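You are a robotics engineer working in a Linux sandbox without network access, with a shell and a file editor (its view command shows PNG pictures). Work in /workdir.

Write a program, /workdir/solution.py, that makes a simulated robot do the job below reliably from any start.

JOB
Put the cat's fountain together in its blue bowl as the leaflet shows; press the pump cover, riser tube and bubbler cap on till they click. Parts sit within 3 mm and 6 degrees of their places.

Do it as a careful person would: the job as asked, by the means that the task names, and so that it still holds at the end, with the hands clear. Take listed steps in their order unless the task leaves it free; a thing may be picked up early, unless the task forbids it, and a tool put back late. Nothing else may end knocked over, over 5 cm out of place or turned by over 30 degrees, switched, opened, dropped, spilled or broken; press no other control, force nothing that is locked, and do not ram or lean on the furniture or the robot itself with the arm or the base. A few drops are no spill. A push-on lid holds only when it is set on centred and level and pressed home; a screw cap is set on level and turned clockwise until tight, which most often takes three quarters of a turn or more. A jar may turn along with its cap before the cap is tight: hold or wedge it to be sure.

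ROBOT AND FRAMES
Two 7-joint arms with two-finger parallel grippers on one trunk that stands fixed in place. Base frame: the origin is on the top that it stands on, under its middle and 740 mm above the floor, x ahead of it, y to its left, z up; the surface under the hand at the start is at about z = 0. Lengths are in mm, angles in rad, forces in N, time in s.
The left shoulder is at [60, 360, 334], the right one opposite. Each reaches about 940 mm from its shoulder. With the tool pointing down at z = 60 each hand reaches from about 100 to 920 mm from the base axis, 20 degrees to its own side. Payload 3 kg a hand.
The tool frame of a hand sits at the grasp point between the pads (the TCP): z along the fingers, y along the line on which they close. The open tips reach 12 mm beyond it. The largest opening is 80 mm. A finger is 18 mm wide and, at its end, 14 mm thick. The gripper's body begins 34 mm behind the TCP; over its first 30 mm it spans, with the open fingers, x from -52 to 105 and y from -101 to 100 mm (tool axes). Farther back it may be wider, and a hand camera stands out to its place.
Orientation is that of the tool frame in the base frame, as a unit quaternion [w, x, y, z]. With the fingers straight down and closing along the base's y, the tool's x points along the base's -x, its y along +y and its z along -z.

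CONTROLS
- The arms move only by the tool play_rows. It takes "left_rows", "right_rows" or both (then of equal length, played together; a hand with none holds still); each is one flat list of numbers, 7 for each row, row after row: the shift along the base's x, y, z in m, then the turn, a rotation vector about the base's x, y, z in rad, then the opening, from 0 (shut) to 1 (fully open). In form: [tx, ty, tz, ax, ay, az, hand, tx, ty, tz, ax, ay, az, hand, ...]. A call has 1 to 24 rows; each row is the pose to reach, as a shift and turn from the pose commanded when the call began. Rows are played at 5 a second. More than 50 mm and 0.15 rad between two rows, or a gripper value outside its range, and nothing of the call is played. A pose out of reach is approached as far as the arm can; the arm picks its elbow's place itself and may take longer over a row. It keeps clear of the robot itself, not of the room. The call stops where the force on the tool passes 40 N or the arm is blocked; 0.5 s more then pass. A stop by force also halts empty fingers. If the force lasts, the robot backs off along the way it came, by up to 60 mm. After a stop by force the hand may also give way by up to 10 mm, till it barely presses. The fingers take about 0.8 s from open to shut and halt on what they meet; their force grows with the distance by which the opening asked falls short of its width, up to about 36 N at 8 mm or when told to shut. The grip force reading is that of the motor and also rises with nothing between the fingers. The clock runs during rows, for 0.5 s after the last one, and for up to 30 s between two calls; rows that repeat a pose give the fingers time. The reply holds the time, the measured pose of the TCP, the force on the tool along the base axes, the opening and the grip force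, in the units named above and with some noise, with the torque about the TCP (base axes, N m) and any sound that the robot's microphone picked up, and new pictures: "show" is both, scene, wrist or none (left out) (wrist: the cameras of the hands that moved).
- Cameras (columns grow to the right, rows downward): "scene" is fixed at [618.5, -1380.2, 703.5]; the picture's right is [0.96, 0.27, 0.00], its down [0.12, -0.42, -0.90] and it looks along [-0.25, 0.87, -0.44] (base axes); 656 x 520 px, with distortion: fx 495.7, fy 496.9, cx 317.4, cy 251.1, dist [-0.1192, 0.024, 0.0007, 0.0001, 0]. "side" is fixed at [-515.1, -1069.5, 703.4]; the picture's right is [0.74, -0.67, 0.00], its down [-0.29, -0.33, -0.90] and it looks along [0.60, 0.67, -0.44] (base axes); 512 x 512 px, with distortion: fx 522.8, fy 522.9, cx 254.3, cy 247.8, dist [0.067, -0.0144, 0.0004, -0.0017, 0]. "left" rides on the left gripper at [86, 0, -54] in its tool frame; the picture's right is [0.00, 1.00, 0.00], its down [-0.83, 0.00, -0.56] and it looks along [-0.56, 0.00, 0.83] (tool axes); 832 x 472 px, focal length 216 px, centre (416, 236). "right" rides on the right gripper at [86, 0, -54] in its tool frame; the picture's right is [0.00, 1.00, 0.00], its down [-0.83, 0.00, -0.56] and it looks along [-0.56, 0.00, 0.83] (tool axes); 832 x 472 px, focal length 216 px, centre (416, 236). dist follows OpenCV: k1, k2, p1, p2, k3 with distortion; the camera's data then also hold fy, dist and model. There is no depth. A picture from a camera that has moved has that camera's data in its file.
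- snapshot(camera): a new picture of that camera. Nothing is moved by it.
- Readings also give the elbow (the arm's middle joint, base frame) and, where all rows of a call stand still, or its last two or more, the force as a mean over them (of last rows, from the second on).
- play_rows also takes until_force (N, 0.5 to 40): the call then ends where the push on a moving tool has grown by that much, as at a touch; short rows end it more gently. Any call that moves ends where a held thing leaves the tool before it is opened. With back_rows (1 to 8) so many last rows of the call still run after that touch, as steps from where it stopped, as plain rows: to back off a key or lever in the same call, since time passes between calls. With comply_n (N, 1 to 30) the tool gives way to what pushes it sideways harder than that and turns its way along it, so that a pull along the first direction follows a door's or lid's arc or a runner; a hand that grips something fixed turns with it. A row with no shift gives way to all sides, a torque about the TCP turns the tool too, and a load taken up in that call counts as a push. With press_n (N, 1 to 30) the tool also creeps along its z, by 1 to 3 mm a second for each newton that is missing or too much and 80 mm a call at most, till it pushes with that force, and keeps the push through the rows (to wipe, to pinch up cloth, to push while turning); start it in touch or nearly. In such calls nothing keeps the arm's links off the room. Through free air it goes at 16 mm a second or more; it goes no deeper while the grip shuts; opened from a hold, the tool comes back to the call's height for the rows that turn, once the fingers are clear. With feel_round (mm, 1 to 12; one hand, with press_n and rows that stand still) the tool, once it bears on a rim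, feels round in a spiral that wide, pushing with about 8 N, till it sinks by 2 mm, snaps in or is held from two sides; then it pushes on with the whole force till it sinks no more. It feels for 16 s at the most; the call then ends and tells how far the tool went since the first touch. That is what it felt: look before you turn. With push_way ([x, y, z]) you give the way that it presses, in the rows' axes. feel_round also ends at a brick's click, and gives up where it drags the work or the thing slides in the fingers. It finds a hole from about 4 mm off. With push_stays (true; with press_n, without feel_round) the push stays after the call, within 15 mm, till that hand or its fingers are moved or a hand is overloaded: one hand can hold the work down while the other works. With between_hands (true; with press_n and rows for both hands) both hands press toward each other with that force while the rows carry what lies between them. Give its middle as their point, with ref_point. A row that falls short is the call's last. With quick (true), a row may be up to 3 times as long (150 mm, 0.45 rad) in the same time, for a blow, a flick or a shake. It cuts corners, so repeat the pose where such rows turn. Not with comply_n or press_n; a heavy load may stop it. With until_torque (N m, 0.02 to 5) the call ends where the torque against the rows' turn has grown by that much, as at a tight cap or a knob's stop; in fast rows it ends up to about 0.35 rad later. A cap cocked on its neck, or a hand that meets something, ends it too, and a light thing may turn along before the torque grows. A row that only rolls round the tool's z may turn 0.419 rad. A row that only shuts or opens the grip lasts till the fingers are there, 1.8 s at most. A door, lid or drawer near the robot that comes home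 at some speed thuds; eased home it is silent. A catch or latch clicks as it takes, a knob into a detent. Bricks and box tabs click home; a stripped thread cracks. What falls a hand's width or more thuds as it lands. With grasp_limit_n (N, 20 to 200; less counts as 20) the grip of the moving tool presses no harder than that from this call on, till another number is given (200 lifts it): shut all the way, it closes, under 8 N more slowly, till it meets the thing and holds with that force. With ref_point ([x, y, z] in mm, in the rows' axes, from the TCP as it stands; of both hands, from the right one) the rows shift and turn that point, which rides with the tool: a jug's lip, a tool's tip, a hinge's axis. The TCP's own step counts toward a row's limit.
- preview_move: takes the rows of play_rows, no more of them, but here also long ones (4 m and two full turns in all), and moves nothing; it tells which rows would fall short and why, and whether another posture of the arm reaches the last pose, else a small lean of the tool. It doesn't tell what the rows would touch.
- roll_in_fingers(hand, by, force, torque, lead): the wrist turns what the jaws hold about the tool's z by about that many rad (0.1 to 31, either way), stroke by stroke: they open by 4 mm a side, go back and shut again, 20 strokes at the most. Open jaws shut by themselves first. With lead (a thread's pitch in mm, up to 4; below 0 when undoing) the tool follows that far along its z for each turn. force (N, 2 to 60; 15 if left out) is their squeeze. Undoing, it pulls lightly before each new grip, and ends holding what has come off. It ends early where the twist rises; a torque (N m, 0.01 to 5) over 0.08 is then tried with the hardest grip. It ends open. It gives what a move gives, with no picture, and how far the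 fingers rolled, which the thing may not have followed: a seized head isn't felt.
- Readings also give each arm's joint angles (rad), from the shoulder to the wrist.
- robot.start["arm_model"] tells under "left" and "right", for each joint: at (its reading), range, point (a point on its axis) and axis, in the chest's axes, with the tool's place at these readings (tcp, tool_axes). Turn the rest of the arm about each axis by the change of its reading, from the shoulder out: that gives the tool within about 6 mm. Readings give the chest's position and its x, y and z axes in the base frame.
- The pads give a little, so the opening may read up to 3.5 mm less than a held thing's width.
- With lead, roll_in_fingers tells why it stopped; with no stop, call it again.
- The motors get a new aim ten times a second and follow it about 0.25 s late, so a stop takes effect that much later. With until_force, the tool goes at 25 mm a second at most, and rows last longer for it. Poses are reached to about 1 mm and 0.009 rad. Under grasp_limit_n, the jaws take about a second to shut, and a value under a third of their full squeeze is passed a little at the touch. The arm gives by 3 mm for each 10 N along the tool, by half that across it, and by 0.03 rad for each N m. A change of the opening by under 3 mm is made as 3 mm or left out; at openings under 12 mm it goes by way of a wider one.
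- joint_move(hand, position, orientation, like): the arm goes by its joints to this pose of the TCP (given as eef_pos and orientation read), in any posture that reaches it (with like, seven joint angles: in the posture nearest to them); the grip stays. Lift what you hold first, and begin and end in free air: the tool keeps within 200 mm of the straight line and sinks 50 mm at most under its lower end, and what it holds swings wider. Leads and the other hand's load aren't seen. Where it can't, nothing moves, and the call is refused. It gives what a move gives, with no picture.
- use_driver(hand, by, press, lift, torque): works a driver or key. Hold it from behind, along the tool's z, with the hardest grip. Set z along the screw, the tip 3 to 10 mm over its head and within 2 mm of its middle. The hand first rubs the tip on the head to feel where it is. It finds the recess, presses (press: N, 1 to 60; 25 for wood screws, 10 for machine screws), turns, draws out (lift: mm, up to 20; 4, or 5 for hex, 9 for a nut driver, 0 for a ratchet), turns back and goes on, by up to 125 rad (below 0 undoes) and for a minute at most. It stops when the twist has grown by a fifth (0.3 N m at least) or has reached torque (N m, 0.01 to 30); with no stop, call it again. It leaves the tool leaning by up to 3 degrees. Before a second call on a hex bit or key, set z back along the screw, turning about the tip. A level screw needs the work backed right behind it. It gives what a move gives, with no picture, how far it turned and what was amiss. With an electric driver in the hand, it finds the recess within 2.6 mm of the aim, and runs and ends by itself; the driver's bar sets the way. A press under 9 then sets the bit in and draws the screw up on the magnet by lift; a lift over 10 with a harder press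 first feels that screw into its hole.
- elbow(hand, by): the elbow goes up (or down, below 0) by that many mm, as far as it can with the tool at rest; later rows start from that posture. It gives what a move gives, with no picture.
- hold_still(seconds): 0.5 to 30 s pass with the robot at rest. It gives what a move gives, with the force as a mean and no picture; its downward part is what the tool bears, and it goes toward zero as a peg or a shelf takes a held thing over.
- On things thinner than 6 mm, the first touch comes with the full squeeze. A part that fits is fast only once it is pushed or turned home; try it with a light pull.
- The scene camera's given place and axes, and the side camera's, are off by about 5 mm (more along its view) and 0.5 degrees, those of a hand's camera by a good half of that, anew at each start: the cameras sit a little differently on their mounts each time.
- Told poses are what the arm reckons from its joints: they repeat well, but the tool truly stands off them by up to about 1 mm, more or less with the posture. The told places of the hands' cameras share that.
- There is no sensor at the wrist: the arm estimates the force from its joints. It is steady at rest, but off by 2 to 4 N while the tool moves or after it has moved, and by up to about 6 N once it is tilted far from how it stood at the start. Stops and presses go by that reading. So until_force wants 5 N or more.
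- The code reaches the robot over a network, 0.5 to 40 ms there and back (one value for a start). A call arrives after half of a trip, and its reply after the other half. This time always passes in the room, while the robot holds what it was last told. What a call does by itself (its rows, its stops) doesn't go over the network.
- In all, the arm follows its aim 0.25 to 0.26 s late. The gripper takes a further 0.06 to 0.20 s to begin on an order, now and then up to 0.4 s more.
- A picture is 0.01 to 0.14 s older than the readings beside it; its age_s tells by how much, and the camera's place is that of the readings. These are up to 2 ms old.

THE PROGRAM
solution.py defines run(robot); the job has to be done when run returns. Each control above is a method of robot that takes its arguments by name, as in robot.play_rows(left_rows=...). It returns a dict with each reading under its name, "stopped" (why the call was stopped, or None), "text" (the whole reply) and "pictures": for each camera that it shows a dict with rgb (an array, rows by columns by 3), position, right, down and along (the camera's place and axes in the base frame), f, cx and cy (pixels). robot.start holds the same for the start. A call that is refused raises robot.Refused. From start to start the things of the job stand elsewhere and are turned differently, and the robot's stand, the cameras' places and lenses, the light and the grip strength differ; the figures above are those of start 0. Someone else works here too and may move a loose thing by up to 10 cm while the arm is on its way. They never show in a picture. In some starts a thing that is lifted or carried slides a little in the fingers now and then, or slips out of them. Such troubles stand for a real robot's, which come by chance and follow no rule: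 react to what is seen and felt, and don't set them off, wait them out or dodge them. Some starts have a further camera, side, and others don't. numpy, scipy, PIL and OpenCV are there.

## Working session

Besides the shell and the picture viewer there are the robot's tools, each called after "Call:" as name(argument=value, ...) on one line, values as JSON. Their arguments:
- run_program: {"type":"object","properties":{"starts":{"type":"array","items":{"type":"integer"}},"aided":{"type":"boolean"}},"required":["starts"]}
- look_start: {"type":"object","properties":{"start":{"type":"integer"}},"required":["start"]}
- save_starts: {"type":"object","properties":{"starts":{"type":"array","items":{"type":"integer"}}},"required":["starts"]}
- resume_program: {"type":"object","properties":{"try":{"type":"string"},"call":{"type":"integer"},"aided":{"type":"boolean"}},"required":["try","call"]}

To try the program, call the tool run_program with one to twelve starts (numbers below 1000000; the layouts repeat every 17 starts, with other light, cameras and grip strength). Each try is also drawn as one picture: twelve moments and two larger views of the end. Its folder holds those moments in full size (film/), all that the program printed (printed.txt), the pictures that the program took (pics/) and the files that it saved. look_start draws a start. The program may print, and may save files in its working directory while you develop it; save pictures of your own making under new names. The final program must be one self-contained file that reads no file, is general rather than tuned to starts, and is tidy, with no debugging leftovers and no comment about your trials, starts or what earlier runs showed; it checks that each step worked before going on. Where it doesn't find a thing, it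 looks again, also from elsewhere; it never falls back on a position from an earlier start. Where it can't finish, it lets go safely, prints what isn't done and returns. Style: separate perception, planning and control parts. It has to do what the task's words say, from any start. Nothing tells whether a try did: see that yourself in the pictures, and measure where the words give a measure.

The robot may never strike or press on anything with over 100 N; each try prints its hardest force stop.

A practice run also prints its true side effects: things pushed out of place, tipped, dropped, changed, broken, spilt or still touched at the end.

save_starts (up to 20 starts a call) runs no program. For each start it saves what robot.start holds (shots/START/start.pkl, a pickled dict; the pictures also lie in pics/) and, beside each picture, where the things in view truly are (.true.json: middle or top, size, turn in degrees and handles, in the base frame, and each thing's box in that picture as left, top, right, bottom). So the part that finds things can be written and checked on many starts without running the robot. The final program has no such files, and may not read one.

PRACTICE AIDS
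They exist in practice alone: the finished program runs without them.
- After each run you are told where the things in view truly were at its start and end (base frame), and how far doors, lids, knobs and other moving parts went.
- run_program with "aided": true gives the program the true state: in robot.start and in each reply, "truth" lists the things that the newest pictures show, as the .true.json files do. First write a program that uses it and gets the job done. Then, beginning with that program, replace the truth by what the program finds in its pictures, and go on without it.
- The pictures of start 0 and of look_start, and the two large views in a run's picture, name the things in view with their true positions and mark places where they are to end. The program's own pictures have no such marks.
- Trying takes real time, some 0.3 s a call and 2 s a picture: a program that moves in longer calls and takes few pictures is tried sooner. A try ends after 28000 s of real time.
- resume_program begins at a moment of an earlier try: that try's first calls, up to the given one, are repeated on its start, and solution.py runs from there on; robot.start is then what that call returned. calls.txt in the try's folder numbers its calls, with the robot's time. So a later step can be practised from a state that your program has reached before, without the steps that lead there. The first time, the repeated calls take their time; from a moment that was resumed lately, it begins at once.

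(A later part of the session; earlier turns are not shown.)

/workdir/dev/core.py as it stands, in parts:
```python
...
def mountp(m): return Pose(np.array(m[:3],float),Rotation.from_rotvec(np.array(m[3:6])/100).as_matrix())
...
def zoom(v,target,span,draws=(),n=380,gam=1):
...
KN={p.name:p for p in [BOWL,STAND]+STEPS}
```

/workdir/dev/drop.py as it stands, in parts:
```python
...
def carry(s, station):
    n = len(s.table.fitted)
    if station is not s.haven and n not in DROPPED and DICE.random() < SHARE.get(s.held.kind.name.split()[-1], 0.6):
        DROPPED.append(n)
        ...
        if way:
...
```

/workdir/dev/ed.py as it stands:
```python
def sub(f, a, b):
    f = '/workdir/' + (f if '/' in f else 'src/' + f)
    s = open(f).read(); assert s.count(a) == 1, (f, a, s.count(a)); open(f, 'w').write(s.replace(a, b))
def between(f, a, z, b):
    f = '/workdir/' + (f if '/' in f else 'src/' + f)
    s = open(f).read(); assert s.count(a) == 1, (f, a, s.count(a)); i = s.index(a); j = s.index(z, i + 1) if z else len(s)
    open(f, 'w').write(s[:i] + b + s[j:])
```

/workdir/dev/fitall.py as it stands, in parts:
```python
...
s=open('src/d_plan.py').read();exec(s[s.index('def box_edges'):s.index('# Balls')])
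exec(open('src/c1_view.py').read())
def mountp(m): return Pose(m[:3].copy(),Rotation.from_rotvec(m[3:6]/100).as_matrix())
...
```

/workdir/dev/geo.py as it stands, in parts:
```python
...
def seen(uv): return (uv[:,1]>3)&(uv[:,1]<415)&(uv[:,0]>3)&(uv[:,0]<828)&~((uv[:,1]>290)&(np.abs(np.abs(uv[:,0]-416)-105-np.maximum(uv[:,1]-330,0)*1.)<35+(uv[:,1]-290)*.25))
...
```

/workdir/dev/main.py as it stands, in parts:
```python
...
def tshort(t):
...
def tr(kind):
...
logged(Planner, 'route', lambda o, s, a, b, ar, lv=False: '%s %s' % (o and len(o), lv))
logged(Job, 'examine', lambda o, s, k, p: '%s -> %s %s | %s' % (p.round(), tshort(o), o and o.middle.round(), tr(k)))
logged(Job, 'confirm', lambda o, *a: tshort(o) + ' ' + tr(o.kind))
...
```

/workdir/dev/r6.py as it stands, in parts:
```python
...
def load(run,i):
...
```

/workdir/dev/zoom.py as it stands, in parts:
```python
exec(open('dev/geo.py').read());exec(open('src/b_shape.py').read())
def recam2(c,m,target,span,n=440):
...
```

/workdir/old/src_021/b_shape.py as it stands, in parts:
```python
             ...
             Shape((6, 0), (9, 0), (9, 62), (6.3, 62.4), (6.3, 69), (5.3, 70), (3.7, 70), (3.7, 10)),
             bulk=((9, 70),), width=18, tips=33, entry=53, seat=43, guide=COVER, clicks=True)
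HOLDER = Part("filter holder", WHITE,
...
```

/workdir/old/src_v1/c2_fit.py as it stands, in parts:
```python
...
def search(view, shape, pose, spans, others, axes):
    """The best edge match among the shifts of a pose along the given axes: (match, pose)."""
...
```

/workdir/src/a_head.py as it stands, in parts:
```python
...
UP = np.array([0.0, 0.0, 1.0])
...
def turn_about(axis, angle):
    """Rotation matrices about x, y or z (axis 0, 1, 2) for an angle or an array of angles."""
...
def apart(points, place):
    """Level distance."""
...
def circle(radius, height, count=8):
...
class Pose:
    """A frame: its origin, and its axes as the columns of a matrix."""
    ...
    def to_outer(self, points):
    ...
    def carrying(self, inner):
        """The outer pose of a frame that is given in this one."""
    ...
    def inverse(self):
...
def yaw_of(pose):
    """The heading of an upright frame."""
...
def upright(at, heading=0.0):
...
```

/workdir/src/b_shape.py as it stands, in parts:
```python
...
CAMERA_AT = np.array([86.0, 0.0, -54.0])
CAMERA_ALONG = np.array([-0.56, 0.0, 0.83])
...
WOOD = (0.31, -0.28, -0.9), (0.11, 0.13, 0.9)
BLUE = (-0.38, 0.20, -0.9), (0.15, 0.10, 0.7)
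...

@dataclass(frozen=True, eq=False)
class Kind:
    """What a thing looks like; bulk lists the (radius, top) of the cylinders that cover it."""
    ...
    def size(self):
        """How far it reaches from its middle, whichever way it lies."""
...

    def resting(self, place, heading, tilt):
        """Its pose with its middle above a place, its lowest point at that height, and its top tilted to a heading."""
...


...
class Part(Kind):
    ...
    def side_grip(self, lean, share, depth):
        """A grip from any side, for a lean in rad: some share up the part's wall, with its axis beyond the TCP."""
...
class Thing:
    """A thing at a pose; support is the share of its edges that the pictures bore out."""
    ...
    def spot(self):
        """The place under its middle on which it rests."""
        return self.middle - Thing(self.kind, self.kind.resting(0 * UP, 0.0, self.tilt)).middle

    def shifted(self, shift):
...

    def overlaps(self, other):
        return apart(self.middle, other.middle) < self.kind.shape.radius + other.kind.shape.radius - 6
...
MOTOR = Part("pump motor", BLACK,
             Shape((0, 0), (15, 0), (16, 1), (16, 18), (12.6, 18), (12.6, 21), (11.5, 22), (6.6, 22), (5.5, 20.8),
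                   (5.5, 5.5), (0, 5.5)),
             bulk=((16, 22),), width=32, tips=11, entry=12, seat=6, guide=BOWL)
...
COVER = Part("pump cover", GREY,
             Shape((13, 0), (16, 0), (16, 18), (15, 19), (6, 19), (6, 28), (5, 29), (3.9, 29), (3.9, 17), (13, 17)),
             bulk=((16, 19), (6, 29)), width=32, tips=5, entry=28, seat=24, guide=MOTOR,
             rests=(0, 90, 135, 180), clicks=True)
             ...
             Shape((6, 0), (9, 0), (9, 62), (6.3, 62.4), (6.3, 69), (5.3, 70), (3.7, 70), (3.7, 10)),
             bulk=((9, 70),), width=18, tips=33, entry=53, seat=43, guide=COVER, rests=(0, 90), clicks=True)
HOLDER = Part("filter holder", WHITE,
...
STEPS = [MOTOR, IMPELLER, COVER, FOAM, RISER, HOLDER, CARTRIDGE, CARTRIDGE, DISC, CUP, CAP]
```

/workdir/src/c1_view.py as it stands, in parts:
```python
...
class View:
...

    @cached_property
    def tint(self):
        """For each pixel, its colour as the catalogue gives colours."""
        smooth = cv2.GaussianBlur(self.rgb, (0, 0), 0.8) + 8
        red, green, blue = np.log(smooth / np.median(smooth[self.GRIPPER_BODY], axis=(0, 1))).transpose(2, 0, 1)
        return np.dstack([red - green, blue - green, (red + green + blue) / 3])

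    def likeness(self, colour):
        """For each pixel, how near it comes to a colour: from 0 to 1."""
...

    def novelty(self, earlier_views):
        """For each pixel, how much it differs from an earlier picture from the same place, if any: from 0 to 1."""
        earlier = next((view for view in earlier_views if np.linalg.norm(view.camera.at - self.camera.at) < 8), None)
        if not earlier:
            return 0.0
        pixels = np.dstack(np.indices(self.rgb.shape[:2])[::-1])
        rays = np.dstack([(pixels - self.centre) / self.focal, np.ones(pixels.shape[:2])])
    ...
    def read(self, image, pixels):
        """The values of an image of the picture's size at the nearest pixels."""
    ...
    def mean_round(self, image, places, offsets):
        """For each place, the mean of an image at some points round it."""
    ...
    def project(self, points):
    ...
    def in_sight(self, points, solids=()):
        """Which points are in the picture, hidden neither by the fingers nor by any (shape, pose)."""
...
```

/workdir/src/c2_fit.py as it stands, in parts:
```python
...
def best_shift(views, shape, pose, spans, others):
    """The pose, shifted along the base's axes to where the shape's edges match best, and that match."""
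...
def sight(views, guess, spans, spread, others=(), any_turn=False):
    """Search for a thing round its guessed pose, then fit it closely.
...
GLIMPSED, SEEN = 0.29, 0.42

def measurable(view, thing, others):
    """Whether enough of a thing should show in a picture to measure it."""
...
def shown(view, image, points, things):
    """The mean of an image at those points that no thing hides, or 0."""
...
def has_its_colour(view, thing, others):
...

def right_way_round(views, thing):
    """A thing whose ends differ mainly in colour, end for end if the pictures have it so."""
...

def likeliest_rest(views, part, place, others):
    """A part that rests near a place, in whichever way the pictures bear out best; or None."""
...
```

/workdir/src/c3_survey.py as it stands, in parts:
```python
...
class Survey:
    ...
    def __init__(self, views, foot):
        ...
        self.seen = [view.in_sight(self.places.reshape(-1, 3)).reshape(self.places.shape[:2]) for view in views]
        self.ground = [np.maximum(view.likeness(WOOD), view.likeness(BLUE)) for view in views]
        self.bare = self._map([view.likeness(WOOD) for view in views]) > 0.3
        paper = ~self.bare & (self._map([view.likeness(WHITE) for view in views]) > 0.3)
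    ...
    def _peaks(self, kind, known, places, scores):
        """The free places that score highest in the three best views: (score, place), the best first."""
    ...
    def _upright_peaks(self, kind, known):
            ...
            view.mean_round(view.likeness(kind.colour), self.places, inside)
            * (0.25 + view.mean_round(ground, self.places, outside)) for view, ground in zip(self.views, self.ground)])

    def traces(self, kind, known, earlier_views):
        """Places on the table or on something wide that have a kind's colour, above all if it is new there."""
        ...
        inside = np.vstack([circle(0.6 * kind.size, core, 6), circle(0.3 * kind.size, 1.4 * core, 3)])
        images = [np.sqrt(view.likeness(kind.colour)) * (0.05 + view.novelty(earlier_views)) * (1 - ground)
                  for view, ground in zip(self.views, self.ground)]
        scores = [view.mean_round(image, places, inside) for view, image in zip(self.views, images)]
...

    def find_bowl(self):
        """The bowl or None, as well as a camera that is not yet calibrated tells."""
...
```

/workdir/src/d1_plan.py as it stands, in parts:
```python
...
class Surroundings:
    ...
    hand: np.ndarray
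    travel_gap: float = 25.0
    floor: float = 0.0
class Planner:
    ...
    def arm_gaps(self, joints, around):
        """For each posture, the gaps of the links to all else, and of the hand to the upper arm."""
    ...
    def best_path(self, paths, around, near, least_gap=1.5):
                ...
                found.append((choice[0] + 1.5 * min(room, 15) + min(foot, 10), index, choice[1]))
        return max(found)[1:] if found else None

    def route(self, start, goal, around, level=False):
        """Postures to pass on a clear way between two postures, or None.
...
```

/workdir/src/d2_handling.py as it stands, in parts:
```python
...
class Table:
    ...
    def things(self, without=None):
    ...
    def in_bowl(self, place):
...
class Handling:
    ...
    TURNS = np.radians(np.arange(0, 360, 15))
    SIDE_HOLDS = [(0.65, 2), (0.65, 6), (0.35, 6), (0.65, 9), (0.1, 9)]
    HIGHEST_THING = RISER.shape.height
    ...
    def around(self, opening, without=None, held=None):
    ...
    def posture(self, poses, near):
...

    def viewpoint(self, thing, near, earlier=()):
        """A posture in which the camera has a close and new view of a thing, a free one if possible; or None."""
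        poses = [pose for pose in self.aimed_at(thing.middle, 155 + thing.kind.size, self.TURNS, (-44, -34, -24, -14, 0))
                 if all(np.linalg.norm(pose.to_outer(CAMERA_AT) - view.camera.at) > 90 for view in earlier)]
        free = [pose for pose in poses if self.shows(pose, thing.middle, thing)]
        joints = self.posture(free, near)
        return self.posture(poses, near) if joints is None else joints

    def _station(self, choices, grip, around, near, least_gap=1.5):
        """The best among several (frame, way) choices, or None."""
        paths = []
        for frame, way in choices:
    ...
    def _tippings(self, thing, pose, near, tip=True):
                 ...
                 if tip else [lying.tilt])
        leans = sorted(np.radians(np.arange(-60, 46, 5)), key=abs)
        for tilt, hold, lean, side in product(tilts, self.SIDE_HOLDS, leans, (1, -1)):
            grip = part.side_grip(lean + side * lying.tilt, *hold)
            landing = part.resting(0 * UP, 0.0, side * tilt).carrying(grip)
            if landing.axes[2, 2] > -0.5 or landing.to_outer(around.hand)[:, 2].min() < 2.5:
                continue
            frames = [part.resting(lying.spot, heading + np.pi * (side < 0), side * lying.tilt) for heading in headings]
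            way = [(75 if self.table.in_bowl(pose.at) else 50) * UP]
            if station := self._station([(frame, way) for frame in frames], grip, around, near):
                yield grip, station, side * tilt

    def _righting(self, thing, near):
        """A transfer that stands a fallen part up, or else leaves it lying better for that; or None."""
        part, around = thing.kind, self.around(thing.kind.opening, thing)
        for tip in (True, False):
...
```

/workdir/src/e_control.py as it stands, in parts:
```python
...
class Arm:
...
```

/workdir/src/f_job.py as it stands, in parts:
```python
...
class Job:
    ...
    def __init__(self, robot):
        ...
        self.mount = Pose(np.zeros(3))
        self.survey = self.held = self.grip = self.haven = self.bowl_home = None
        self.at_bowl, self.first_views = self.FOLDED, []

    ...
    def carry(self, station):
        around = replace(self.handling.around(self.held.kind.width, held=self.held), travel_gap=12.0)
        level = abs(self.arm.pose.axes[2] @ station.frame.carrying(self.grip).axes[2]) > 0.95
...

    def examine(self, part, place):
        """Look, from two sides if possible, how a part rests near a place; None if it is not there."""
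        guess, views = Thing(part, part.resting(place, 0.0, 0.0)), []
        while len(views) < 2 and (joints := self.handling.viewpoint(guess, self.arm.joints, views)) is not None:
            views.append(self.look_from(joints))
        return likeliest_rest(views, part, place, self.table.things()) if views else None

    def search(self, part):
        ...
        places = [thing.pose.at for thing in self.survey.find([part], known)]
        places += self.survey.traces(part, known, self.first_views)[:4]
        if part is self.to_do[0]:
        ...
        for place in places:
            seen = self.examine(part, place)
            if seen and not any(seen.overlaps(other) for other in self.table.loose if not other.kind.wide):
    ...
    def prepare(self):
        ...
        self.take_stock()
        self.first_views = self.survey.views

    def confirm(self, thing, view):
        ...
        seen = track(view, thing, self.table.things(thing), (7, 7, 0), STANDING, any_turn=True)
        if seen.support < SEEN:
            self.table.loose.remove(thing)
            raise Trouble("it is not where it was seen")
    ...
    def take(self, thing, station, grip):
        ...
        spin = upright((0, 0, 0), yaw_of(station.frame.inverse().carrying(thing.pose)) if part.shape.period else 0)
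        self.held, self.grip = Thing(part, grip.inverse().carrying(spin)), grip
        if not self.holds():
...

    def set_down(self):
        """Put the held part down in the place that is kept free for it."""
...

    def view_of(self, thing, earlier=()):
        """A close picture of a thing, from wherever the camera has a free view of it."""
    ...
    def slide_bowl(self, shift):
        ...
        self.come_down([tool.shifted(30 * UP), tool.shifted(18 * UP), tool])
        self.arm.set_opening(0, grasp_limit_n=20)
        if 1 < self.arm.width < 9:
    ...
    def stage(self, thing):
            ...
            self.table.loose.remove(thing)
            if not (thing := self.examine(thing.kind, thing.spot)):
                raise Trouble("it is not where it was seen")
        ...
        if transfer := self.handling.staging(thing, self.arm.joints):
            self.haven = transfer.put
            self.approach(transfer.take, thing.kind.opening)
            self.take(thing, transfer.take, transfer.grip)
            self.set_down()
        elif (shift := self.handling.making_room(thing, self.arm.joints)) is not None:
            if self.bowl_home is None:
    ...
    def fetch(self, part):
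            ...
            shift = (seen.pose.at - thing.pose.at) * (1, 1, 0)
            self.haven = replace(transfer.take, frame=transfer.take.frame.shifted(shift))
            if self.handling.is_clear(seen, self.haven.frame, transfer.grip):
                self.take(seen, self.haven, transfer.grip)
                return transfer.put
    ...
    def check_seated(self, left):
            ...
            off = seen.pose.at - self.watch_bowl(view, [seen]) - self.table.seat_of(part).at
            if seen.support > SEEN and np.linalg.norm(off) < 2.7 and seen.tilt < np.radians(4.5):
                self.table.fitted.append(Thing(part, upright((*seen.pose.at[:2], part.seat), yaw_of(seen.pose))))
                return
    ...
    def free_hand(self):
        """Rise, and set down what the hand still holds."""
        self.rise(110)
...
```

```bash
cd /workdir && cat > /tmp/e.py <<'E'
exec(open('dev/ed.py').read())
sub('src/c1_view.py','''    def novelty(self''','''    @cached_property
    def ground(self):
        """For each pixel, how much it looks like the table or the bowl."""
        return np.maximum(self.likeness(WOOD), self.likeness(BLUE))

    def novelty(self''')
sub('src/c3_survey.py','''        self.ground = [np.maximum(view.likeness(WOOD), view.likeness(BLUE)) for view in views]
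''','')
sub('src/c3_survey.py','''view.mean_round(ground, self.places, outside)) for view, ground in zip(self.views, self.ground)])''','''view.mean_round(view.ground, self.places, outside)) for view in self.views])''')
sub('src/c3_survey.py','''* (1 - ground)
                  for view, ground in zip(self.views, self.ground)]''','''* (1 - view.ground)
                  for view in self.views]''')
sub('src/c2_fit.py','''def right_way_round''','''def outline_match(view, thing, others):
    """How well the outline of a thing covers just what stands out from the ground near it: from 0 to 1."""
    eye, disc = view.camera.at, np.vstack([circle(k / 11, 0, 5 * k) for k in range(1, 12)])
    facing = Rotation.align_vectors(thing.middle - eye, UP)[0]
    points = eye + 1.4 * (thing.middle - eye + facing.apply(disc) * (1.5 * thing.kind.size + 4))
    small = [(other.kind.shape.body, other.pose) for other in others if not other.kind.wide]
    points = points[view.in_sight(points, small)]
    inside, pixels = ~view.in_sight(points, [(thing.kind.shape, thing.pose)]), view.project(points)
    if inside.all():
        return 0.0
    tints = view.read(view.tint, pixels)
    usual = np.exp(-0.5 * (((tints - np.median(tints[~inside], axis=0)) / (0.09, 0.09, 0.5)) ** 2).sum(-1))
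    stands_out = np.clip(1.5 - 3 * np.maximum(usual, view.read(view.ground, pixels)), 0, 1)
    return stands_out[inside].sum() / (np.maximum(stands_out, inside).sum() + 1)


def right_way_round''')
E
python3 /tmp/e.py; cat > dev/r7.py <<'E'
# all recorded examines with truth: candidates with support and outline match -> dev/ex.pkl
exec(open('/workdir/dev/r6.py').read().split("if __name__")[0])
def cases():
    for run in sorted(glob.glob('runs/02[45]*')+glob.glob('runs/02[7-9]*')+glob.glob('runs/03*')):
        run=run[5:]; sn=[]; seen=[]
        for l in open('runs/'+run+'/log.txt'):
            if ' snapshot ' in l: sn.append(l.split()[2])
            elif 'inventory' in l or 'TROUBLE' in l or 'watch_held' in l: sn=[]
            if '# examine' in l:
                m=re.search(r'examine \[([^]]*)\]',l); fs=sn[-2:]; sn=[]
                T=[(float(a),float(b),float(c or 0) if c!='None' else 0.) for a,b,c in re.findall(r'T\[([-\d.]+), ([-\d.]+)\] z[-\d.]+ t(\w*)',l)]
                place=np.array(m[1].split(),float)
                if not fs or not T: continue
                key=(fs[0].split('_')[-1],*np.round(place[:2]/6),*np.round(np.ravel(T)/4))
                if key in seen: continue
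                seen.append(key)
                yield run,fs,place,next(p for p in STEPS if p.name.endswith(key[0])),min(T,key=lambda t:apart(np.array(t),place))
def loadcase(run,fs):
    V=[view('runs/%s/%s.png'%(run,f)) for f in fs]; return V,[Thing(KN[n],mountp(x)) for n,x in V[0].d['things']]
def good(t,T): return apart(t.middle,np.array(T))<5 and abs(np.degrees(t.tilt)-T[2])<22
def one(c):
    run,fs,place,part,T=c; V,others=loadcase(run,fs); views=V
    guesses = [part.resting(place, heading, tilt) for tilt in np.radians(part.rests) for heading in (np.arange(0, 2 * np.pi, 4.5 / part.size) if np.sin(tilt) > 0.1 else [0.0])]
    span = 8 + min(part.size, 40) / 2
    om=lambda t: np.mean([outline_match(v,t,others) for v in V])
    rough = [best_shift(views, part.shape.body, pose, (span, span, 0), others) for pose in guesses]
    rough=[(p,m,om(Thing(part,p))) for p,m in rough]
    pick=set(np.argsort([-r[1] for r in rough])[:8])|set(np.argsort([-r[1]-.5*r[2] for r in rough])[:8])
    out=[]
    for k in pick:
        f=sight(views, Thing(part, rough[k][0]), (3, 3, 5), (2, 2, 2, 10, 10), others, True)
        g=sight(views, f, (0, 0, 0), (2, 2, 2, 10, 10), others)
        out.append([(rough[k][1],rough[k][2],x.support,om(x),any(has_its_colour(v,x,others) for v in V),good(x,T),*x.middle,np.degrees(x.tilt)) for x in (f,g)])
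    return (run,fs,place,part.name,T,np.array(out))
if __name__=='__main__':
    from multiprocessing import Pool
    C=list(cases()); print(len(C),flush=True)
    def w(i): return one(C[i])
    with Pool(2) as p: R=p.map(w,range(len(C)),1)
    pickle.dump(R,open('dev/ex.pkl','wb'))
E
time OMP_NUM_THREADS=1 python3 dev/r7.py
```

```text
138
real	3m0.497s
user	5m55.106s
sys	0m1.157s
```

```bash
cd /workdir && cat > dev/r8.py <<'E'
import pickle,numpy as np
np.set_printoptions(precision=2,suppress=True,linewidth=170)
R=pickle.load(open('dev/ex.pkl','rb')); far=[]
for i,(run,fs,place,name,T,A) in enumerate(R):
    d=np.hypot(place[0]-T[0],place[1]-T[1]); B=A[:,1]; m=B[:,2]+.6*B[:,3]; ok=B[:,5]>0
    f=lambda k:'s%.2f o%.2f c%d t%3.0f'%(B[k,2],B[k,3],B[k,4],B[k,9])
    if d<32:
        g=np.where(ok)[0]; b=np.where(~ok)[0]
        print(i,run[2:].replace('_start','.'),len(fs),name.split()[-1][:5],'d%2.0f T%3.0f'%(d,T[2]),'| good',f(g[m[g].argmax()]) if len(g) else '-'*18,'| bad',f(b[m[b].argmax()]) if len(b) else '', '<<<' if not ok[m.argmax()] else '')
    else:
        c=np.where(B[:,4]>0)[0]
        if len(c): k=c[m[c].argmax()]; far.append((round(m[k],2),i,name.split()[-1][:5],f(k),B[k,6:8].round()))
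print(*sorted(far,key=lambda x:-x[0])[:14],sep='\n')
E
python3 dev/r8.py
```

```text
0 4.0 2 motor d 3 T  0 | good s0.71 o0.97 c1 t  1 | bad s0.61 o0.98 c1 t177 
1 4.10 2 motor d 4 T  0 | good s0.39 o0.64 c0 t  6 | bad s0.33 o0.57 c0 t 89 
2 4.10 2 motor d 3 T180 | good s0.72 o0.94 c1 t178 | bad s0.32 o0.95 c1 t  2 
3 4.10 2 motor d 1 T180 | good s0.75 o0.87 c1 t179 | bad s0.44 o0.83 c1 t105 
4 4.10 2 motor d 1 T 92 | good s0.44 o0.92 c1 t 93 | bad s0.39 o0.83 c1 t173 
5 4.10 2 motor d 4 T 92 | good s0.51 o0.92 c1 t 94 | bad s0.37 o0.86 c1 t172 
10 4.10 2 motor d 1 T 92 | good s0.50 o0.92 c1 t 94 | bad s0.43 o0.83 c1 t174 
15 4.10 2 motor d 5 T 90 | good s0.42 o0.82 c0 t 92 | bad s0.53 o0.80 c0 t 90 <<<
23 4.13 2 tube d32 T 90 | good s0.57 o0.16 c1 t 91 | bad s0.37 o0.16 c1 t 95 
29 4.13 2 tube d28 T 90 | good s0.59 o0.01 c1 t 83 | bad s0.59 o0.17 c0 t 92 <<<
40 4.2 2 motor d 7 T  0 | good s0.57 o0.79 c1 t  0 | bad s0.43 o0.82 c1 t179 
41 4.2 2 cover d12 T 90 | good s0.57 o0.64 c1 t 92 | bad s0.40 o0.68 c1 t 85 
42 4.2 2 cover d 0 T 90 | good s0.56 o0.67 c1 t 92 | bad s0.40 o0.75 c1 t 97 
43 4.2 2 sleev d15 T  0 | good s0.63 o0.71 c1 t  0 | bad s0.15 o0.64 c1 t 89 
44 4.2 2 sleev d12 T  0 | good s0.61 o0.73 c1 t  0 | bad s0.17 o0.59 c1 t 92 
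45 4.7 2 sleev d30 T 90 | good ------------------ | bad s0.47 o0.44 c0 t 87 <<<
47 4.7 2 sleev d27 T 90 | good ------------------ | bad s0.41 o0.46 c0 t 88 <<<
49 4.7 2 sleev d19 T 90 | good ------------------ | bad s0.40 o0.47 c0 t 85 <<<
67 4.7 2 sleev d13 T  0 | good ------------------ | bad s0.41 o0.19 c0 t 90 <<<
74 4.7 2 sleev d26 T128 | good ------------------ | bad s0.27 o0.60 c1 t 91 <<<
77 4.7 2 sleev d 8 T128 | good ------------------ | bad s0.29 o0.51 c1 t 92 <<<
80 4.8 2 motor d 4 T  0 | good s0.67 o0.94 c1 t  0 | bad s0.67 o0.93 c1 t171 <<<
88 5.10 2 impel d 3 T 75 | good s0.63 o0.61 c1 t 77 | bad s0.51 o0.21 c0 t 85 
89 5.10 2 impel d 3 T 75 | good s0.64 o0.71 c1 t 76 | bad s0.42 o0.46 c1 t 71 
90 5.10 2 impel d12 T 75 | good s0.75 o0.71 c1 t 73 | bad s0.49 o0.47 c1 t 83 
91 5.11 2 sleev d 6 T 34 | good ------------------ | bad s0.35 o0.79 c1 t 87 <<<
95 5.11 2 sleev d 7 T 34 | good ------------------ | bad s0.42 o0.61 c1 t 92 <<<
98 5.11 2 sleev d 6 T 34 | good ------------------ | bad s0.34 o0.78 c1 t 93 <<<
106 5.13 2 impel d 3 T180 | good s0.77 o0.43 c1 t179 | bad s0.43 o0.47 c1 t  5 
107 5.13 2 impel d 0 T180 | good s0.83 o0.69 c1 t179 | bad s0.49 o0.68 c1 t  3 
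108 5.13 2 impel d 7 T 75 | good s0.76 o0.76 c1 t 75 | bad s0.45 o0.54 c1 t177 
112 5.13 2 cover d 5 T135 | good s0.80 o0.77 c1 t135 | bad s0.33 o0.71 c1 t146 
113 5.13 2 cover d 0 T135 | good s0.78 o0.75 c1 t135 | bad s0.38 o0.64 c1 t175 
114 5.13 2 cover d 7 T 90 | good s0.50 o0.80 c1 t 93 | bad s0.45 o0.79 c1 t 91 
116 5.2 1 impel d 7 T 75 | good s0.55 o0.61 c1 t 79 | bad s0.47 o0.52 c1 t177 
117 5.2 2 impel d16 T 75 | good s0.33 o0.49 c1 t 87 | bad s0.40 o0.44 c1 t 85 <<<
118 5.2 2 impel d 2 T 75 | good s0.65 o0.78 c1 t 74 | bad s0.40 o0.52 c1 t174 
120 5.2 2 impel d 9 T 75 | good s0.65 o0.71 c1 t 72 | bad s0.48 o0.62 c1 t174 
121 5.2 2 impel d 1 T 75 | good s0.65 o0.73 c1 t 72 | bad s0.41 o0.52 c1 t  3 
123 5.6 2 motor d 1 T 90 | good s0.41 o0.73 c1 t 91 | bad s0.33 o0.63 c1 t178 
124 5.6 2 motor d 6 T 90 | good s0.37 o0.76 c1 t 94 | bad s0.26 o0.67 c1 t  4 
130 5.6 2 motor d 4 T 90 | good s0.41 o0.80 c1 t 93 | bad s0.34 o0.72 c1 t175 
131 5.6 2 motor d 7 T 90 | good s0.36 o0.87 c1 t 87 | bad s0.29 o0.76 c1 t178 
134 5.9 1 motor d 4 T180 | good s0.75 o0.93 c1 t179 | bad s0.49 o0.84 c1 t 94 
135 5.9 1 motor d 1 T180 | good s0.79 o0.93 c1 t180 | bad s0.54 o0.85 c1 t 95 
136 5.9 2 motor d 3 T 90 | good s0.57 o0.91 c1 t 91 | bad s0.45 o0.86 c1 t172 
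137 5.9 2 impel d 5 T 75 | good s0.72 o0.74 c1 t 73 | bad s0.50 o0.56 c1 t  8 
(np.float64(1.29), 122, 'motor', 's0.71 o0.95 c1 t179', array([ 277., -191.]))
(np.float64(1.09), 133, 'motor', 's0.70 o0.66 c1 t179', array([ 150., -190.]))
(np.float64(0.9), 31, 'tube', 's0.56 o0.56 c1 t 88', array([239.,  16.]))
(np.float64(0.9), 38, 'tube', 's0.55 o0.59 c1 t 89', array([231.,  15.]))
(np.float64(0.83), 39, 'tube', 's0.55 o0.46 c1 t 88', array([239.,  15.]))
(np.float64(0.75), 28, 'tube', 's0.44 o0.51 c1 t 85', array([233.,  15.]))
(np.float64(0.75), 84, 'impel', 's0.72 o0.05 c1 t175', array([ 158., -529.]))
(np.float64(0.74), 82, 'impel', 's0.59 o0.26 c1 t178', array([ 158., -528.]))
(np.float64(0.69), 12, 'motor', 's0.40 o0.48 c1 t 96', array([ 239., -177.]))
(np.float64(0.69), 81, 'impel', 's0.47 o0.37 c1 t172', array([204., -91.]))
(np.float64(0.65), 71, 'sleev', 's0.30 o0.59 c1 t 92', array([ 316., -373.]))
(np.float64(0.6), 83, 'impel', 's0.44 o0.27 c1 t 74', array([ 153., -530.]))
(np.float64(0.6), 127, 'motor', 's0.24 o0.61 c1 t 85', array([ 208., -568.]))
(np.float64(0.54), 6, 'motor', 's0.32 o0.37 c1 t100', array([ 196., -545.]))
```

```bash
cd /workdir && cat > dev/r9.py <<'E'
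exec(open('/workdir/dev/r7.py').read().split("if __name__")[0])
R=pickle.load(open('dev/ex.pkl','rb')); ims=[]
for i in map(int,sys.argv[1:]):
    run,fs,place,name,T,A=R[i]; V,o=loadcase(run,fs); k=KN[name]
    c=np.r_[T[:2],15] if apart(place,np.array(T))<40 else place
    print(i,run,place,T)
    for v in (V*2)[:2]: ims.append(zoom(v,c,130,n=210,gam=.7)); cv2.putText(ims[-1],str(i),(3,14),0,.5,(255,255,0))
put(ims,6)
E
python3 dev/r9.py 45 49 67 74 77 91 15 1 122 133 23 117
```

```text
Traceback (most recent call last):
  File "/workdir/dev/r9.py", line 1, in <module>
    exec(open('/workdir/dev/r7.py').read().split("if __name__")[0])
    ~~~~^^^^^^^^^^^^^^^^^^^^^^^^^^^^^^^^^^^^^^^^^^^^^^^^^^^^^^^^^^^
  File "<string>", line 2
    exec(open('/workdir/dev/r6.py').read().split("
                                                 ^
SyntaxError: unterminated string literal (detected at line 2)
```

View /workdir/pics/a.png

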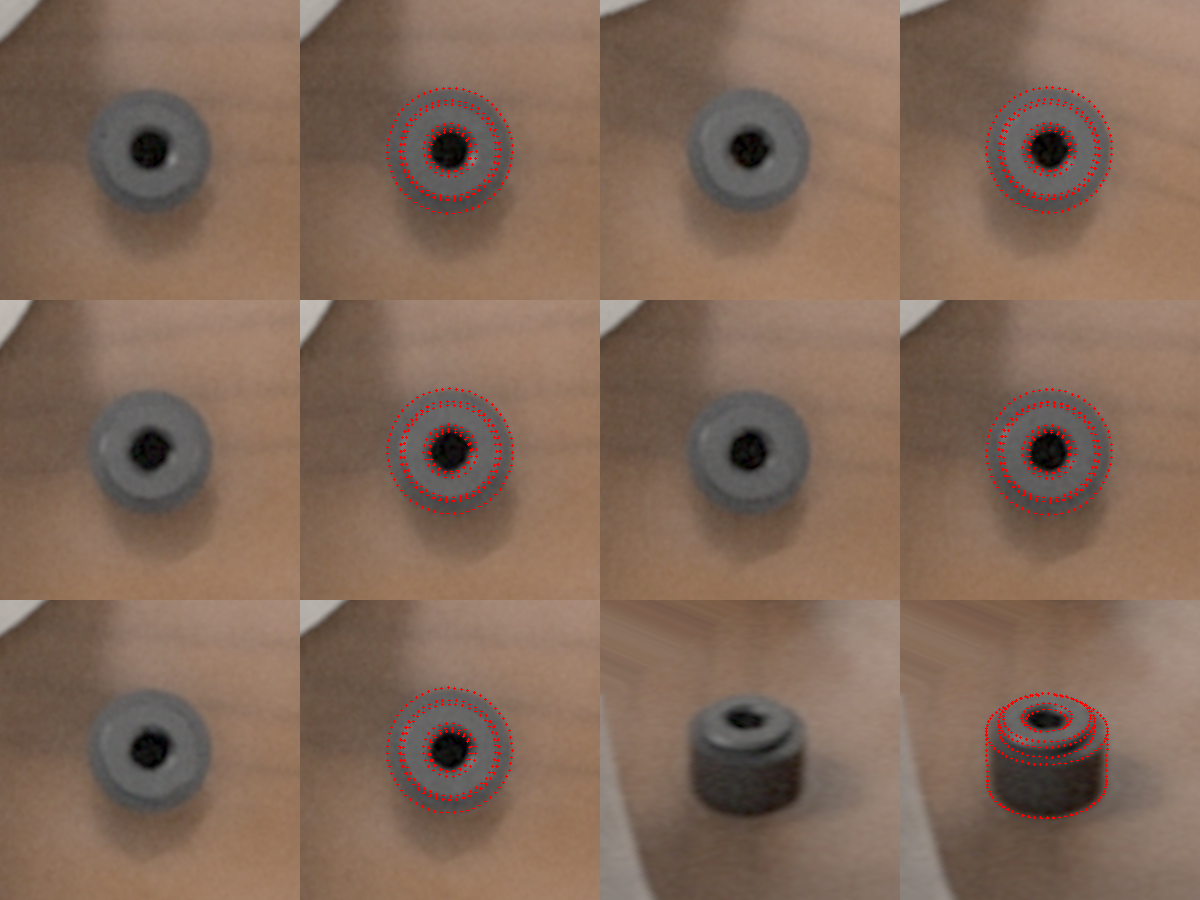

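```bash
cd /workdir && sed -i "1s/.*/__name__='x'; exec(open('\/workdir\/dev\/r7.py').read())/" dev/r9.py && python3 dev/r9.py 45 49 67 74 77 91 15 1 122 133 23 117
```

```text
45 024_start7 [ 243. -706.    0.] (251.0, -735.0, 90.0)
49 024_start7 [ 247. -716.    0.] (251.0, -735.0, 90.0)
67 024_start7 [ 347. -421.    5.] (339.0, -431.0, 0.0)
74 024_start7 [ 337. -406.    5.] (324.0, -383.0, 128.0)
77 024_start7 [ 327. -390.    5.] (324.0, -383.0, 128.0)
91 025_start11 [ 392. -619.    5.] (386.0, -617.0, 34.0)
15 024_start10 [ 273. -147.    0.] (272.0, -142.0, 90.0)
1 024_start10 [ 348. -792.    0.] (349.0, -796.0, 0.0)
122 025_start6 [ 279. -195.    0.] (323.0, -238.0, 0.0)
133 025_start6 [ 150. -191.   -0.] (278.0, -167.0, 90.0)
23 024_start13 [ 472. -588.    0.] (441.0, -582.0, 90.0)
117 025_start2 [ 211. -475.   -3.] (195.0, -479.0, 75.0)
```

View /workdir/pics/a.png

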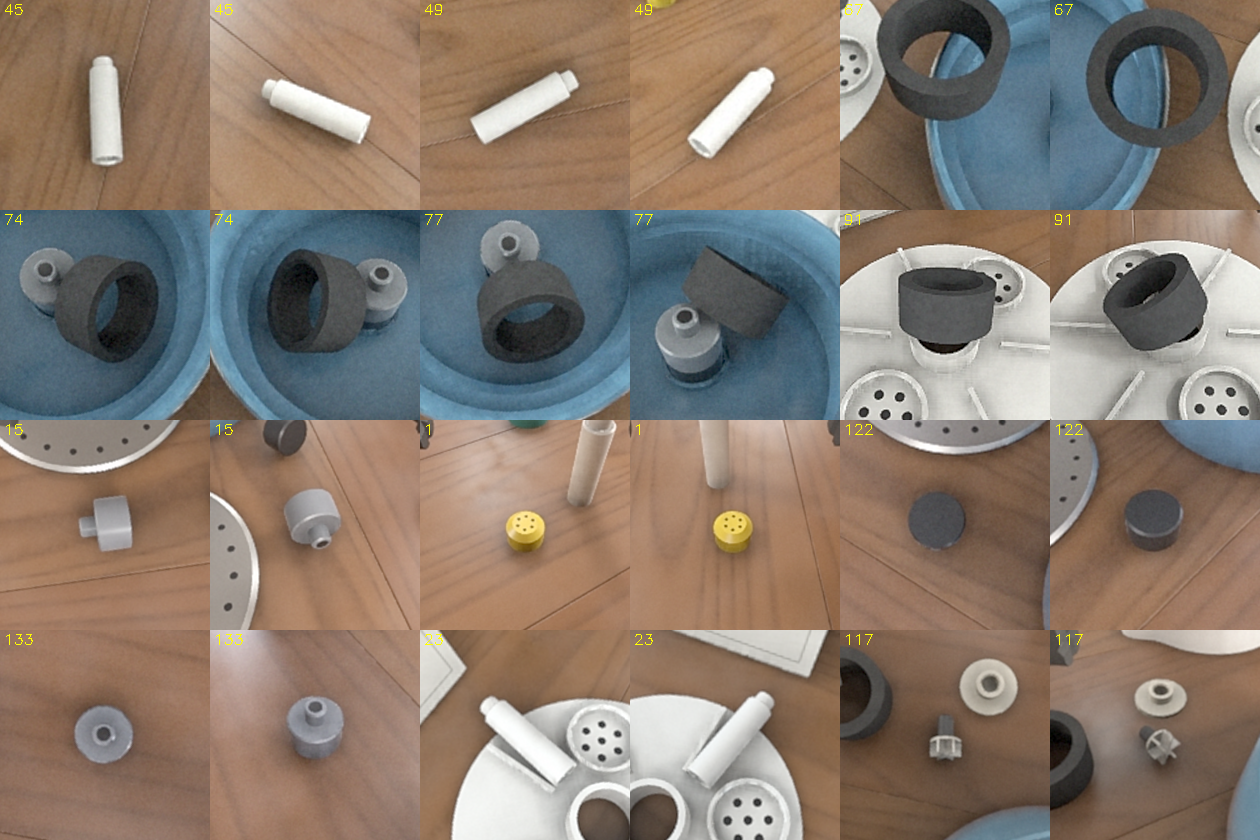

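```bash
cd /workdir && cat > /tmp/e.py <<'E'
exec(open('dev/ed.py').read())
between('src/c2_fit.py','def likeliest_rest','','''def merit(views, thing, others):
    """How well the pictures bear out a pose.  The tops of the parts have more edges to miss than their undersides."""
    outline = np.mean([outline_match(view, thing, others) for view in views])
    return thing.support + 0.6 * outline + 0.1 * (not thing.fallen)


def best_fit(views, part, guesses, spans, others):
    """The best fit near any of some guessed poses that has the part's colour: (merit, thing)."""
    rough = [Thing(part, *best_shift(views, part.shape.body, pose, spans, others)) for pose in guesses]
    rough.sort(key=lambda guess: -guess.support)
    fits = [(0.0, None)]
    for guess in sorted(rough[:40], key=lambda guess: -merit(views, guess, others))[:10]:
        for reach in ((3, 3, 5), (0, 0, 0)):
            guess = sight(views, guess, reach, (2, 2, 2, 10, 10), others, any_turn=any(reach))
        if guess.support > GLIMPSED and any(has_its_colour(view, guess, others) for view in views):
            fits.append((merit(views, guess, others), guess))
    return max(fits, key=lambda fit: fit[0])


def middle_by_colour(views, part, place):
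    """The point near a place, at any height, at which the pictures show a patch of a part's colour and size."""
    points = place * (1, 1, 0) + np.mgrid[-40:41:4, -40:41:4, 8:130:4].reshape(3, -1).T
    scores = np.zeros(len(points))
    for view in views:
        image = np.sqrt(view.likeness(part.colour)) * (1 - view.ground)
        facing = Rotation.align_vectors(place - view.camera.at, UP)[0]
        for share, weight in ((0.4, 1), (0.8, 1), (1.35, -1)):
            scores += weight * view.mean_round(image, points, facing.apply(circle(share * part.size, 0)))
    return points[scores.argmax()]


def likeliest_rest(views, guess, others):
    """A part that rests near a guess, on a level face or else perched on something; or None."""
    part, span = guess.kind, 8 + min(guess.kind.size, 40) / 2

    def slants(tilts, spacing):
        return [(heading, tilt) for tilt in tilts
                for heading in np.linspace(0, 2 * np.pi, int(2 * np.pi * np.sin(tilt) / spacing) + 1, endpoint=False)]

    level = [part.resting(guess.spot, *slant) for slant in slants(np.radians(part.rests), 4.5 / part.size)]
    score, best = best_fit(views, part, [guess.pose, *level], (span, span, 0), others)
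    if score < 0.95 and len(views) > 1:
        middle, step = middle_by_colour(views, part, guess.spot), 7 / part.size
        tilts = np.arange(0, max(np.radians(part.rests[-1]), 0.45), step)
        perched = [part.centred(middle, *slant) for slant in slants(tilts, step)]
        other_score, other = best_fit(views, part, perched, (span / 2,) * 3, others)
        if other_score > max(score + 0.1, 0.9):
            score, best = other_score, other
    if not best or (best.support < SEEN and score < 0.75):
        return None
    return right_way_round(views, best) if part.face else best
''')
between('src/b_shape.py','    def resting(self','@dataclass(frozen=True, eq=False)\nclass Part','''    def centred(self, middle, heading, tilt):
        """Its pose with its middle at a point and its top tilted towards a heading."""
        axes = turn_about(2, heading) @ turn_about(1, tilt)
        return Pose(middle - self.shape.height / 2 * axes[:, 2], axes)

    def middle_height(self, tilt):
        """How high its middle is above its lowest point."""
        radii, heights = self.shape.body.corners.T
        return ((self.shape.height / 2 - heights) * np.cos(tilt) + radii * abs(np.sin(tilt))).max()

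    def resting(self, spot, heading, tilt):
        """Its pose when it rests on a spot."""
        return self.centred(spot + self.middle_height(tilt) * UP, heading, tilt)


''')
sub('src/b_shape.py','''        return self.middle - Thing(self.kind, self.kind.resting(0 * UP, 0.0, self.tilt)).middle''','''        return self.middle - self.kind.middle_height(self.tilt) * UP''')
sub('src/b_shape.py','guide=COVER, rests=(0, 90), clicks=True','guide=COVER, clicks=True')
E
python3 /tmp/e.py; cat > dev/r10.py <<'E'
__name__='x'; exec(open('/workdir/dev/r7.py').read())
R=pickle.load(open('dev/ex.pkl','rb'))
def w(i):
    run,fs,place,name,T,A=R[i]; V,o=loadcase(run,fs); k=KN[name]; t0=time.time()
    t=likeliest_rest(V,Thing(k,k.resting(place,0.,0.)),o)
    return i,name.split()[-1][:5],apart(place,np.array(T)),T,t and (t.middle.round(),round(np.degrees(t.tilt)),round(t.support,2),round(merit(V,t,o),2),good(t,T)),round(time.time()-t0)
from multiprocessing import Pool
import __main__; __main__.w=w; w.__module__='__main__'
idx=list(map(int,sys.argv[1:])) or range(len(R))
with Pool(2) as p: out=p.map(w,idx,1)
n=0
for i,name,d,T,r,s in out:
    if r and r[-1] and not sys.argv[1:]: n+=1
    elif r or d<32 or sys.argv[1:]: print(i,name,'d%.0f'%d,T,r and [str(x) for x in r],s,'s')
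print('good',n,'max time',max(o[-1] for o in out))
E
time OMP_NUM_THREADS=1 python3 dev/r10.py 67 74 77 91 95 98 117 23 29
```

```text
67 sleev d13 (339.0, -431.0, 0.0) ['[ 341. -431.   74.]', '3', '0.64', '0.94', 'True'] 14 s
74 sleev d26 (324.0, -383.0, 128.0) ['[ 326. -384.   36.]', '52', '0.61', '1.14', 'False'] 10 s
77 sleev d8 (324.0, -383.0, 128.0) ['[ 327. -385.   36.]', '55', '0.43', '0.94', 'False'] 9 s
91 sleev d6 (386.0, -617.0, 34.0) ['[ 386. -618.   29.]', '34', '0.85', '1.36', 'True'] 10 s
95 sleev d7 (386.0, -617.0, 34.0) ['[ 386. -618.   29.]', '34', '0.82', '1.33', 'True'] 12 s
98 sleev d6 (386.0, -617.0, 34.0) ['[ 386. -618.   29.]', '34', '0.85', '1.39', 'True'] 10 s
117 impel d16 (195.0, -479.0, 75.0) None 6 s
23 tube d32 (441.0, -582.0, 90.0) ['[ 445. -583.   12.]', '91', '0.55', '0.65', 'True'] 18 s
29 tube d28 (441.0, -582.0, 90.0) None 24 s
good 0 max time 24
real	1m1.533s
user	1m47.284s
sys	0m5.455s
```

```bash
cd /workdir && cat > /tmp/e.py <<'E'
exec(open('dev/ed.py').read())
sub('src/c2_fit.py','for guess in sorted(rough[:40], key=lambda guess: -merit(views, guess, others))[:10]:','for guess in rough[:5] + sorted(rough[5:40], key=lambda guess: -merit(views, guess, others))[:6]:')
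sub('src/c2_fit.py','max(score + 0.1, 0.9)','max(score + 0.1, 0.85)')
E
python3 /tmp/e.py; (OMP_NUM_THREADS=1 timeout 2400 python3 dev/r10.py > /tmp/r10.txt 2>&1 &) ; sleep 2; echo started
```

```text
started
```

```bash
cd /workdir && cat > /tmp/e.py <<'E'
exec(open('dev/ed.py').read())
sub('src/d1_plan.py','''        return max(found)[1:] if found else None
''','''        return next(((index, joints) for _, index, joints in sorted(found, reverse=True)[:3]
                     if self._within_reach(joints, around, near)), None)

    def _within_reach(self, joints, around, near):
        """A posture close to something may lie in a pocket into which no way leads."""
        return (self.arm_gaps(joints[None], around)[0, 0] > NARROW_GAP
                or self.route(near, joints, replace(around, travel_gap=NARROW_GAP)))
''')
sub('src/d1_plan.py','''@dataclass
class Surroundings:''','''WIDE_GAP, NARROW_GAP = 25.0, 12.0


@dataclass
class Surroundings:''')
sub('src/d1_plan.py','travel_gap: float = 25.0','travel_gap: float = WIDE_GAP')
sub('src/d2_handling.py','travel_gap=12.0','travel_gap=NARROW_GAP')
sub('src/f_job.py','travel_gap=12.0','travel_gap=NARROW_GAP')
sub('src/d2_handling.py','(0.65, 9), (0.1, 9)]','(0.65, 9), (0.1, 9), (0.65, 11), (0.65, 12.5)]')
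between('src/d2_handling.py','    def viewpoint','    def _station','''    def viewpoint(self, thing, near, earlier=()):
        """A posture for a close and new view of a thing, or None; if possible a free view, and a slanting one."""
        poses = self.aimed_at(thing.middle, 155 + thing.kind.size, self.TURNS, (-54, -44, -34, -24, -14, 0))
        poses = [pose for pose in poses
                 if all(np.linalg.norm(pose.to_outer(CAMERA_AT) - view.camera.at) > 90 for view in earlier)]
        free = [pose for pose in poses if self.shows(pose, thing.middle, thing)]
        slanting = [pose for pose in free if pose.axes[2] @ CAMERA_ALONG > -0.95]
        postures = (self.posture(choice, near) for choice in (slanting, free, poses))
        return next((joints for joints in postures if joints is not None), None)

''')
between('src/d2_handling.py','        leans = sorted(np.radians(np.arange(-60','    def _righting','''        leans = sorted(np.radians(np.arange(-60, 46, 5)), key=abs)
        spins = [0.0] if len(headings) > 1 else [0.0, 0.17, -0.17, 0.33, -0.33]
        way = [(75 if self.table.in_bowl(pose.at) else 50) * UP]
        for spin, tilt, hold, lean, side in product(spins, tilts, self.SIDE_HOLDS, leans, (1, -1)):
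            grip = part.side_grip(lean + side * lying.tilt, *hold)
            landing = part.resting(0 * UP, 0.0, side * tilt).carrying(grip)
            if landing.axes[2, 2] > -0.5 or landing.to_outer(around.hand)[:, 2].min() < 2.5:
                continue
            frames = [part.centred(lying.middle, heading + np.pi * (side < 0), side * lying.tilt)
                      .carrying(upright(0 * UP, spin)) for heading in headings]
            if station := self._station([(frame, way) for frame in frames], grip, around, near):
                yield grip, station, side * tilt

''')
# job
sub('src/f_job.py','''    def examine(self, part, place):
        """Look, from two sides if possible, how a part rests near a place; None if it is not there."""
        guess, views = Thing(part, part.resting(place, 0.0, 0.0)), []
''','''    def examine(self, guess):
        """Look, from two sides if possible, how a part rests near a guess; None if it is not there."""
        views = []
''')
sub('src/f_job.py','''        return likeliest_rest(views, part, place, self.table.things()) if views else None
''','''        seen = likeliest_rest(views, guess, self.table.things()) if views else None
        return seen.stood_at(0.0) if seen and seen.tilt < 0.12 and abs(seen.pose.at[2]) < 3 else seen
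''')
sub('src/f_job.py','self.survey.traces(part, known, self.first_views)[:4]','self.survey.traces(part, known, self.first_views, self.clutter)[:4]')
sub('src/f_job.py','seen = self.examine(part, place)','seen = self.examine(Thing(part, upright(place)))')
sub('src/f_job.py','self.examine(thing.kind, thing.spot)','self.examine(thing)')
sub('src/f_job.py','self.at_bowl, self.first_views = self.FOLDED, []','self.at_bowl, self.first_views, self.clutter = self.FOLDED, [], self.table.unexplained')
sub('src/f_job.py','        self.first_views = self.survey.views\n','        self.first_views, self.clutter = self.survey.views, self.table.unexplained\n')
sub('src/f_job.py','''        if seen.support < SEEN:
            self.table.loose.remove(thing)''','''        if not borne_out(seen):
            self.table.loose.remove(thing)''')
sub('src/f_job.py','if seen.support > SEEN and np.linalg.norm(off)','if borne_out(seen) and np.linalg.norm(off)')
sub('src/f_job.py','Thing(part, upright((*seen.pose.at[:2], part.seat), yaw_of(seen.pose)))','seen.stood_at(part.seat)')
between('src/f_job.py','    def set_down','    def view_of','''    def set_down(self, station):
        """Put the held part down outside its seat."""
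        part, frame = self.held.kind, station.frame
        self.carry(station)
        self.watch_held(self.look())
        tool = self.tool_for(frame.carrying(self.grip).axes, frame.at, frame.axes[:, 2])
        self.arm.follow([tool.shifted(10 * UP)], until_force=10)
        self.arm.follow([tool.shifted(-0.8 * UP)], 2.0, until_force=6)
        self.check_grip()
        left = self.let_go(part.opening, [tool.shifted(station.way[0])])
        self.table.loose.insert(0, left if left.fallen else left.stood_at(Thing(part, frame).spot[2]))

''')
sub('src/f_job.py','''            self.haven = transfer.put
''','')
sub('src/f_job.py','''transfer.grip)
            self.set_down()''','''transfer.grip)
            self.set_down(transfer.put)''')
sub('src/f_job.py','''            self.set_down()
        self.held = None''','''            self.set_down(self.origin)
        self.held = None''')
sub('src/f_job.py','self.held, self.grip = Thing(part, grip.inverse().carrying(spin)), grip','self.held, self.grip, self.origin = Thing(part, grip.inverse().carrying(spin)), grip, station')
sub('src/f_job.py','''            self.haven = replace(transfer.take, frame=transfer.take.frame.shifted(shift))
            if self.handling.is_clear(seen, self.haven.frame, transfer.grip):
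                self.take(seen, self.haven, transfer.grip)''','''            station = replace(transfer.take, frame=transfer.take.frame.shifted(shift))
            if self.handling.is_clear(seen, station.frame, transfer.grip):
                self.take(seen, station, transfer.grip)''')
sub('src/f_job.py','self.haven = self.bowl_home','self.origin = self.bowl_home')
sub('src/f_job.py','"""Rise, and set down what the hand still holds."""','"""Rise, and put back what the hand still holds."""')
sub('src/f_job.py','self.arm.set_opening(0, grasp_limit_n=20)','self.arm.grasp(0)')
sub('src/b_shape.py','''    def overlaps(self, other):''','''    def stood_at(self, height):
        """The same thing, exactly upright and with its foot at a height."""
        return replace(self, pose=upright((*self.pose.at[:2], height), yaw_of(self.pose)))

    def overlaps(self, other):''')
sub('src/c2_fit.py','''def measurable(''','''def borne_out(thing):
    """Whether a fit is good enough to believe; the black motor shows its edges only faintly."""
    return thing.support > (0.34 if thing.kind is MOTOR else SEEN)


def measurable(''')
sub('src/c2_fit.py','(best.support < SEEN and score < 0.75)','(best.support < SEEN and score < 0.75)')
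sub('src/c1_view.py','''        if not earlier:
            return 0.0
''','''        if not earlier:
            return np.zeros(self.rgb.shape[:2])
''')
between('src/c3_survey.py','    def traces','    def find_bowl','''    def traces(self, kind, known, earlier_views, clutter):
        """Places on the table or on something wide that have a kind's colour, above all if it is new there.

        Where the earlier pictures showed clutter, only what is new counts.
        """
        places, core = self.places.copy(), min(kind.shape.radius, kind.shape.height / 2)
        for other in known:
            if other.kind.wide:
                on_it = apart(places, other.middle) < other.kind.shape.radius - 5
                places[on_it, 2] = np.maximum(places[on_it, 2], other.pose.at[2] + 5)
        inside = np.vstack([circle(0.6 * kind.size, core, 6), circle(0.3 * kind.size, 1.4 * core, 3)])
        changes = [(view, view.novelty(earlier_views)) for view in self.views]
        images = [np.sqrt(view.likeness(kind.colour)) * (0.05 + change) * (1 - view.ground) for view, change in changes]
        scores = [view.mean_round(image, places, inside) for view, image in zip(self.views, images)]
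        small = [other for other in known if not other.kind.wide]
        return [place for _, place in self._peaks(kind, small, places, scores)
                if apart(clutter, place).min(initial=np.inf) > 8
                or max(shown(view, change, place + inside, []) for view, change in changes) > 0.2]

''')
sub('dev/main.py',"lambda o, s, k, p: '%s -> %s %s | %s' % (p.round(), tshort(o), o and o.middle.round(), tr(k))","lambda o, s, g: '%s -> %s %s | %s %s' % (g.spot.round(), tshort(o), o and o.middle.round(), tr(g.kind), g.kind.name.split()[-1])")
sub('dev/drop.py',"station is not s.haven and","sys._getframe(1).f_code.co_name == 'install' and")
E
python3 /tmp/e.py; grep -n "haven" src/*.py; sleep 420; cat /tmp/r10.txt
```

```text
(no output)
```

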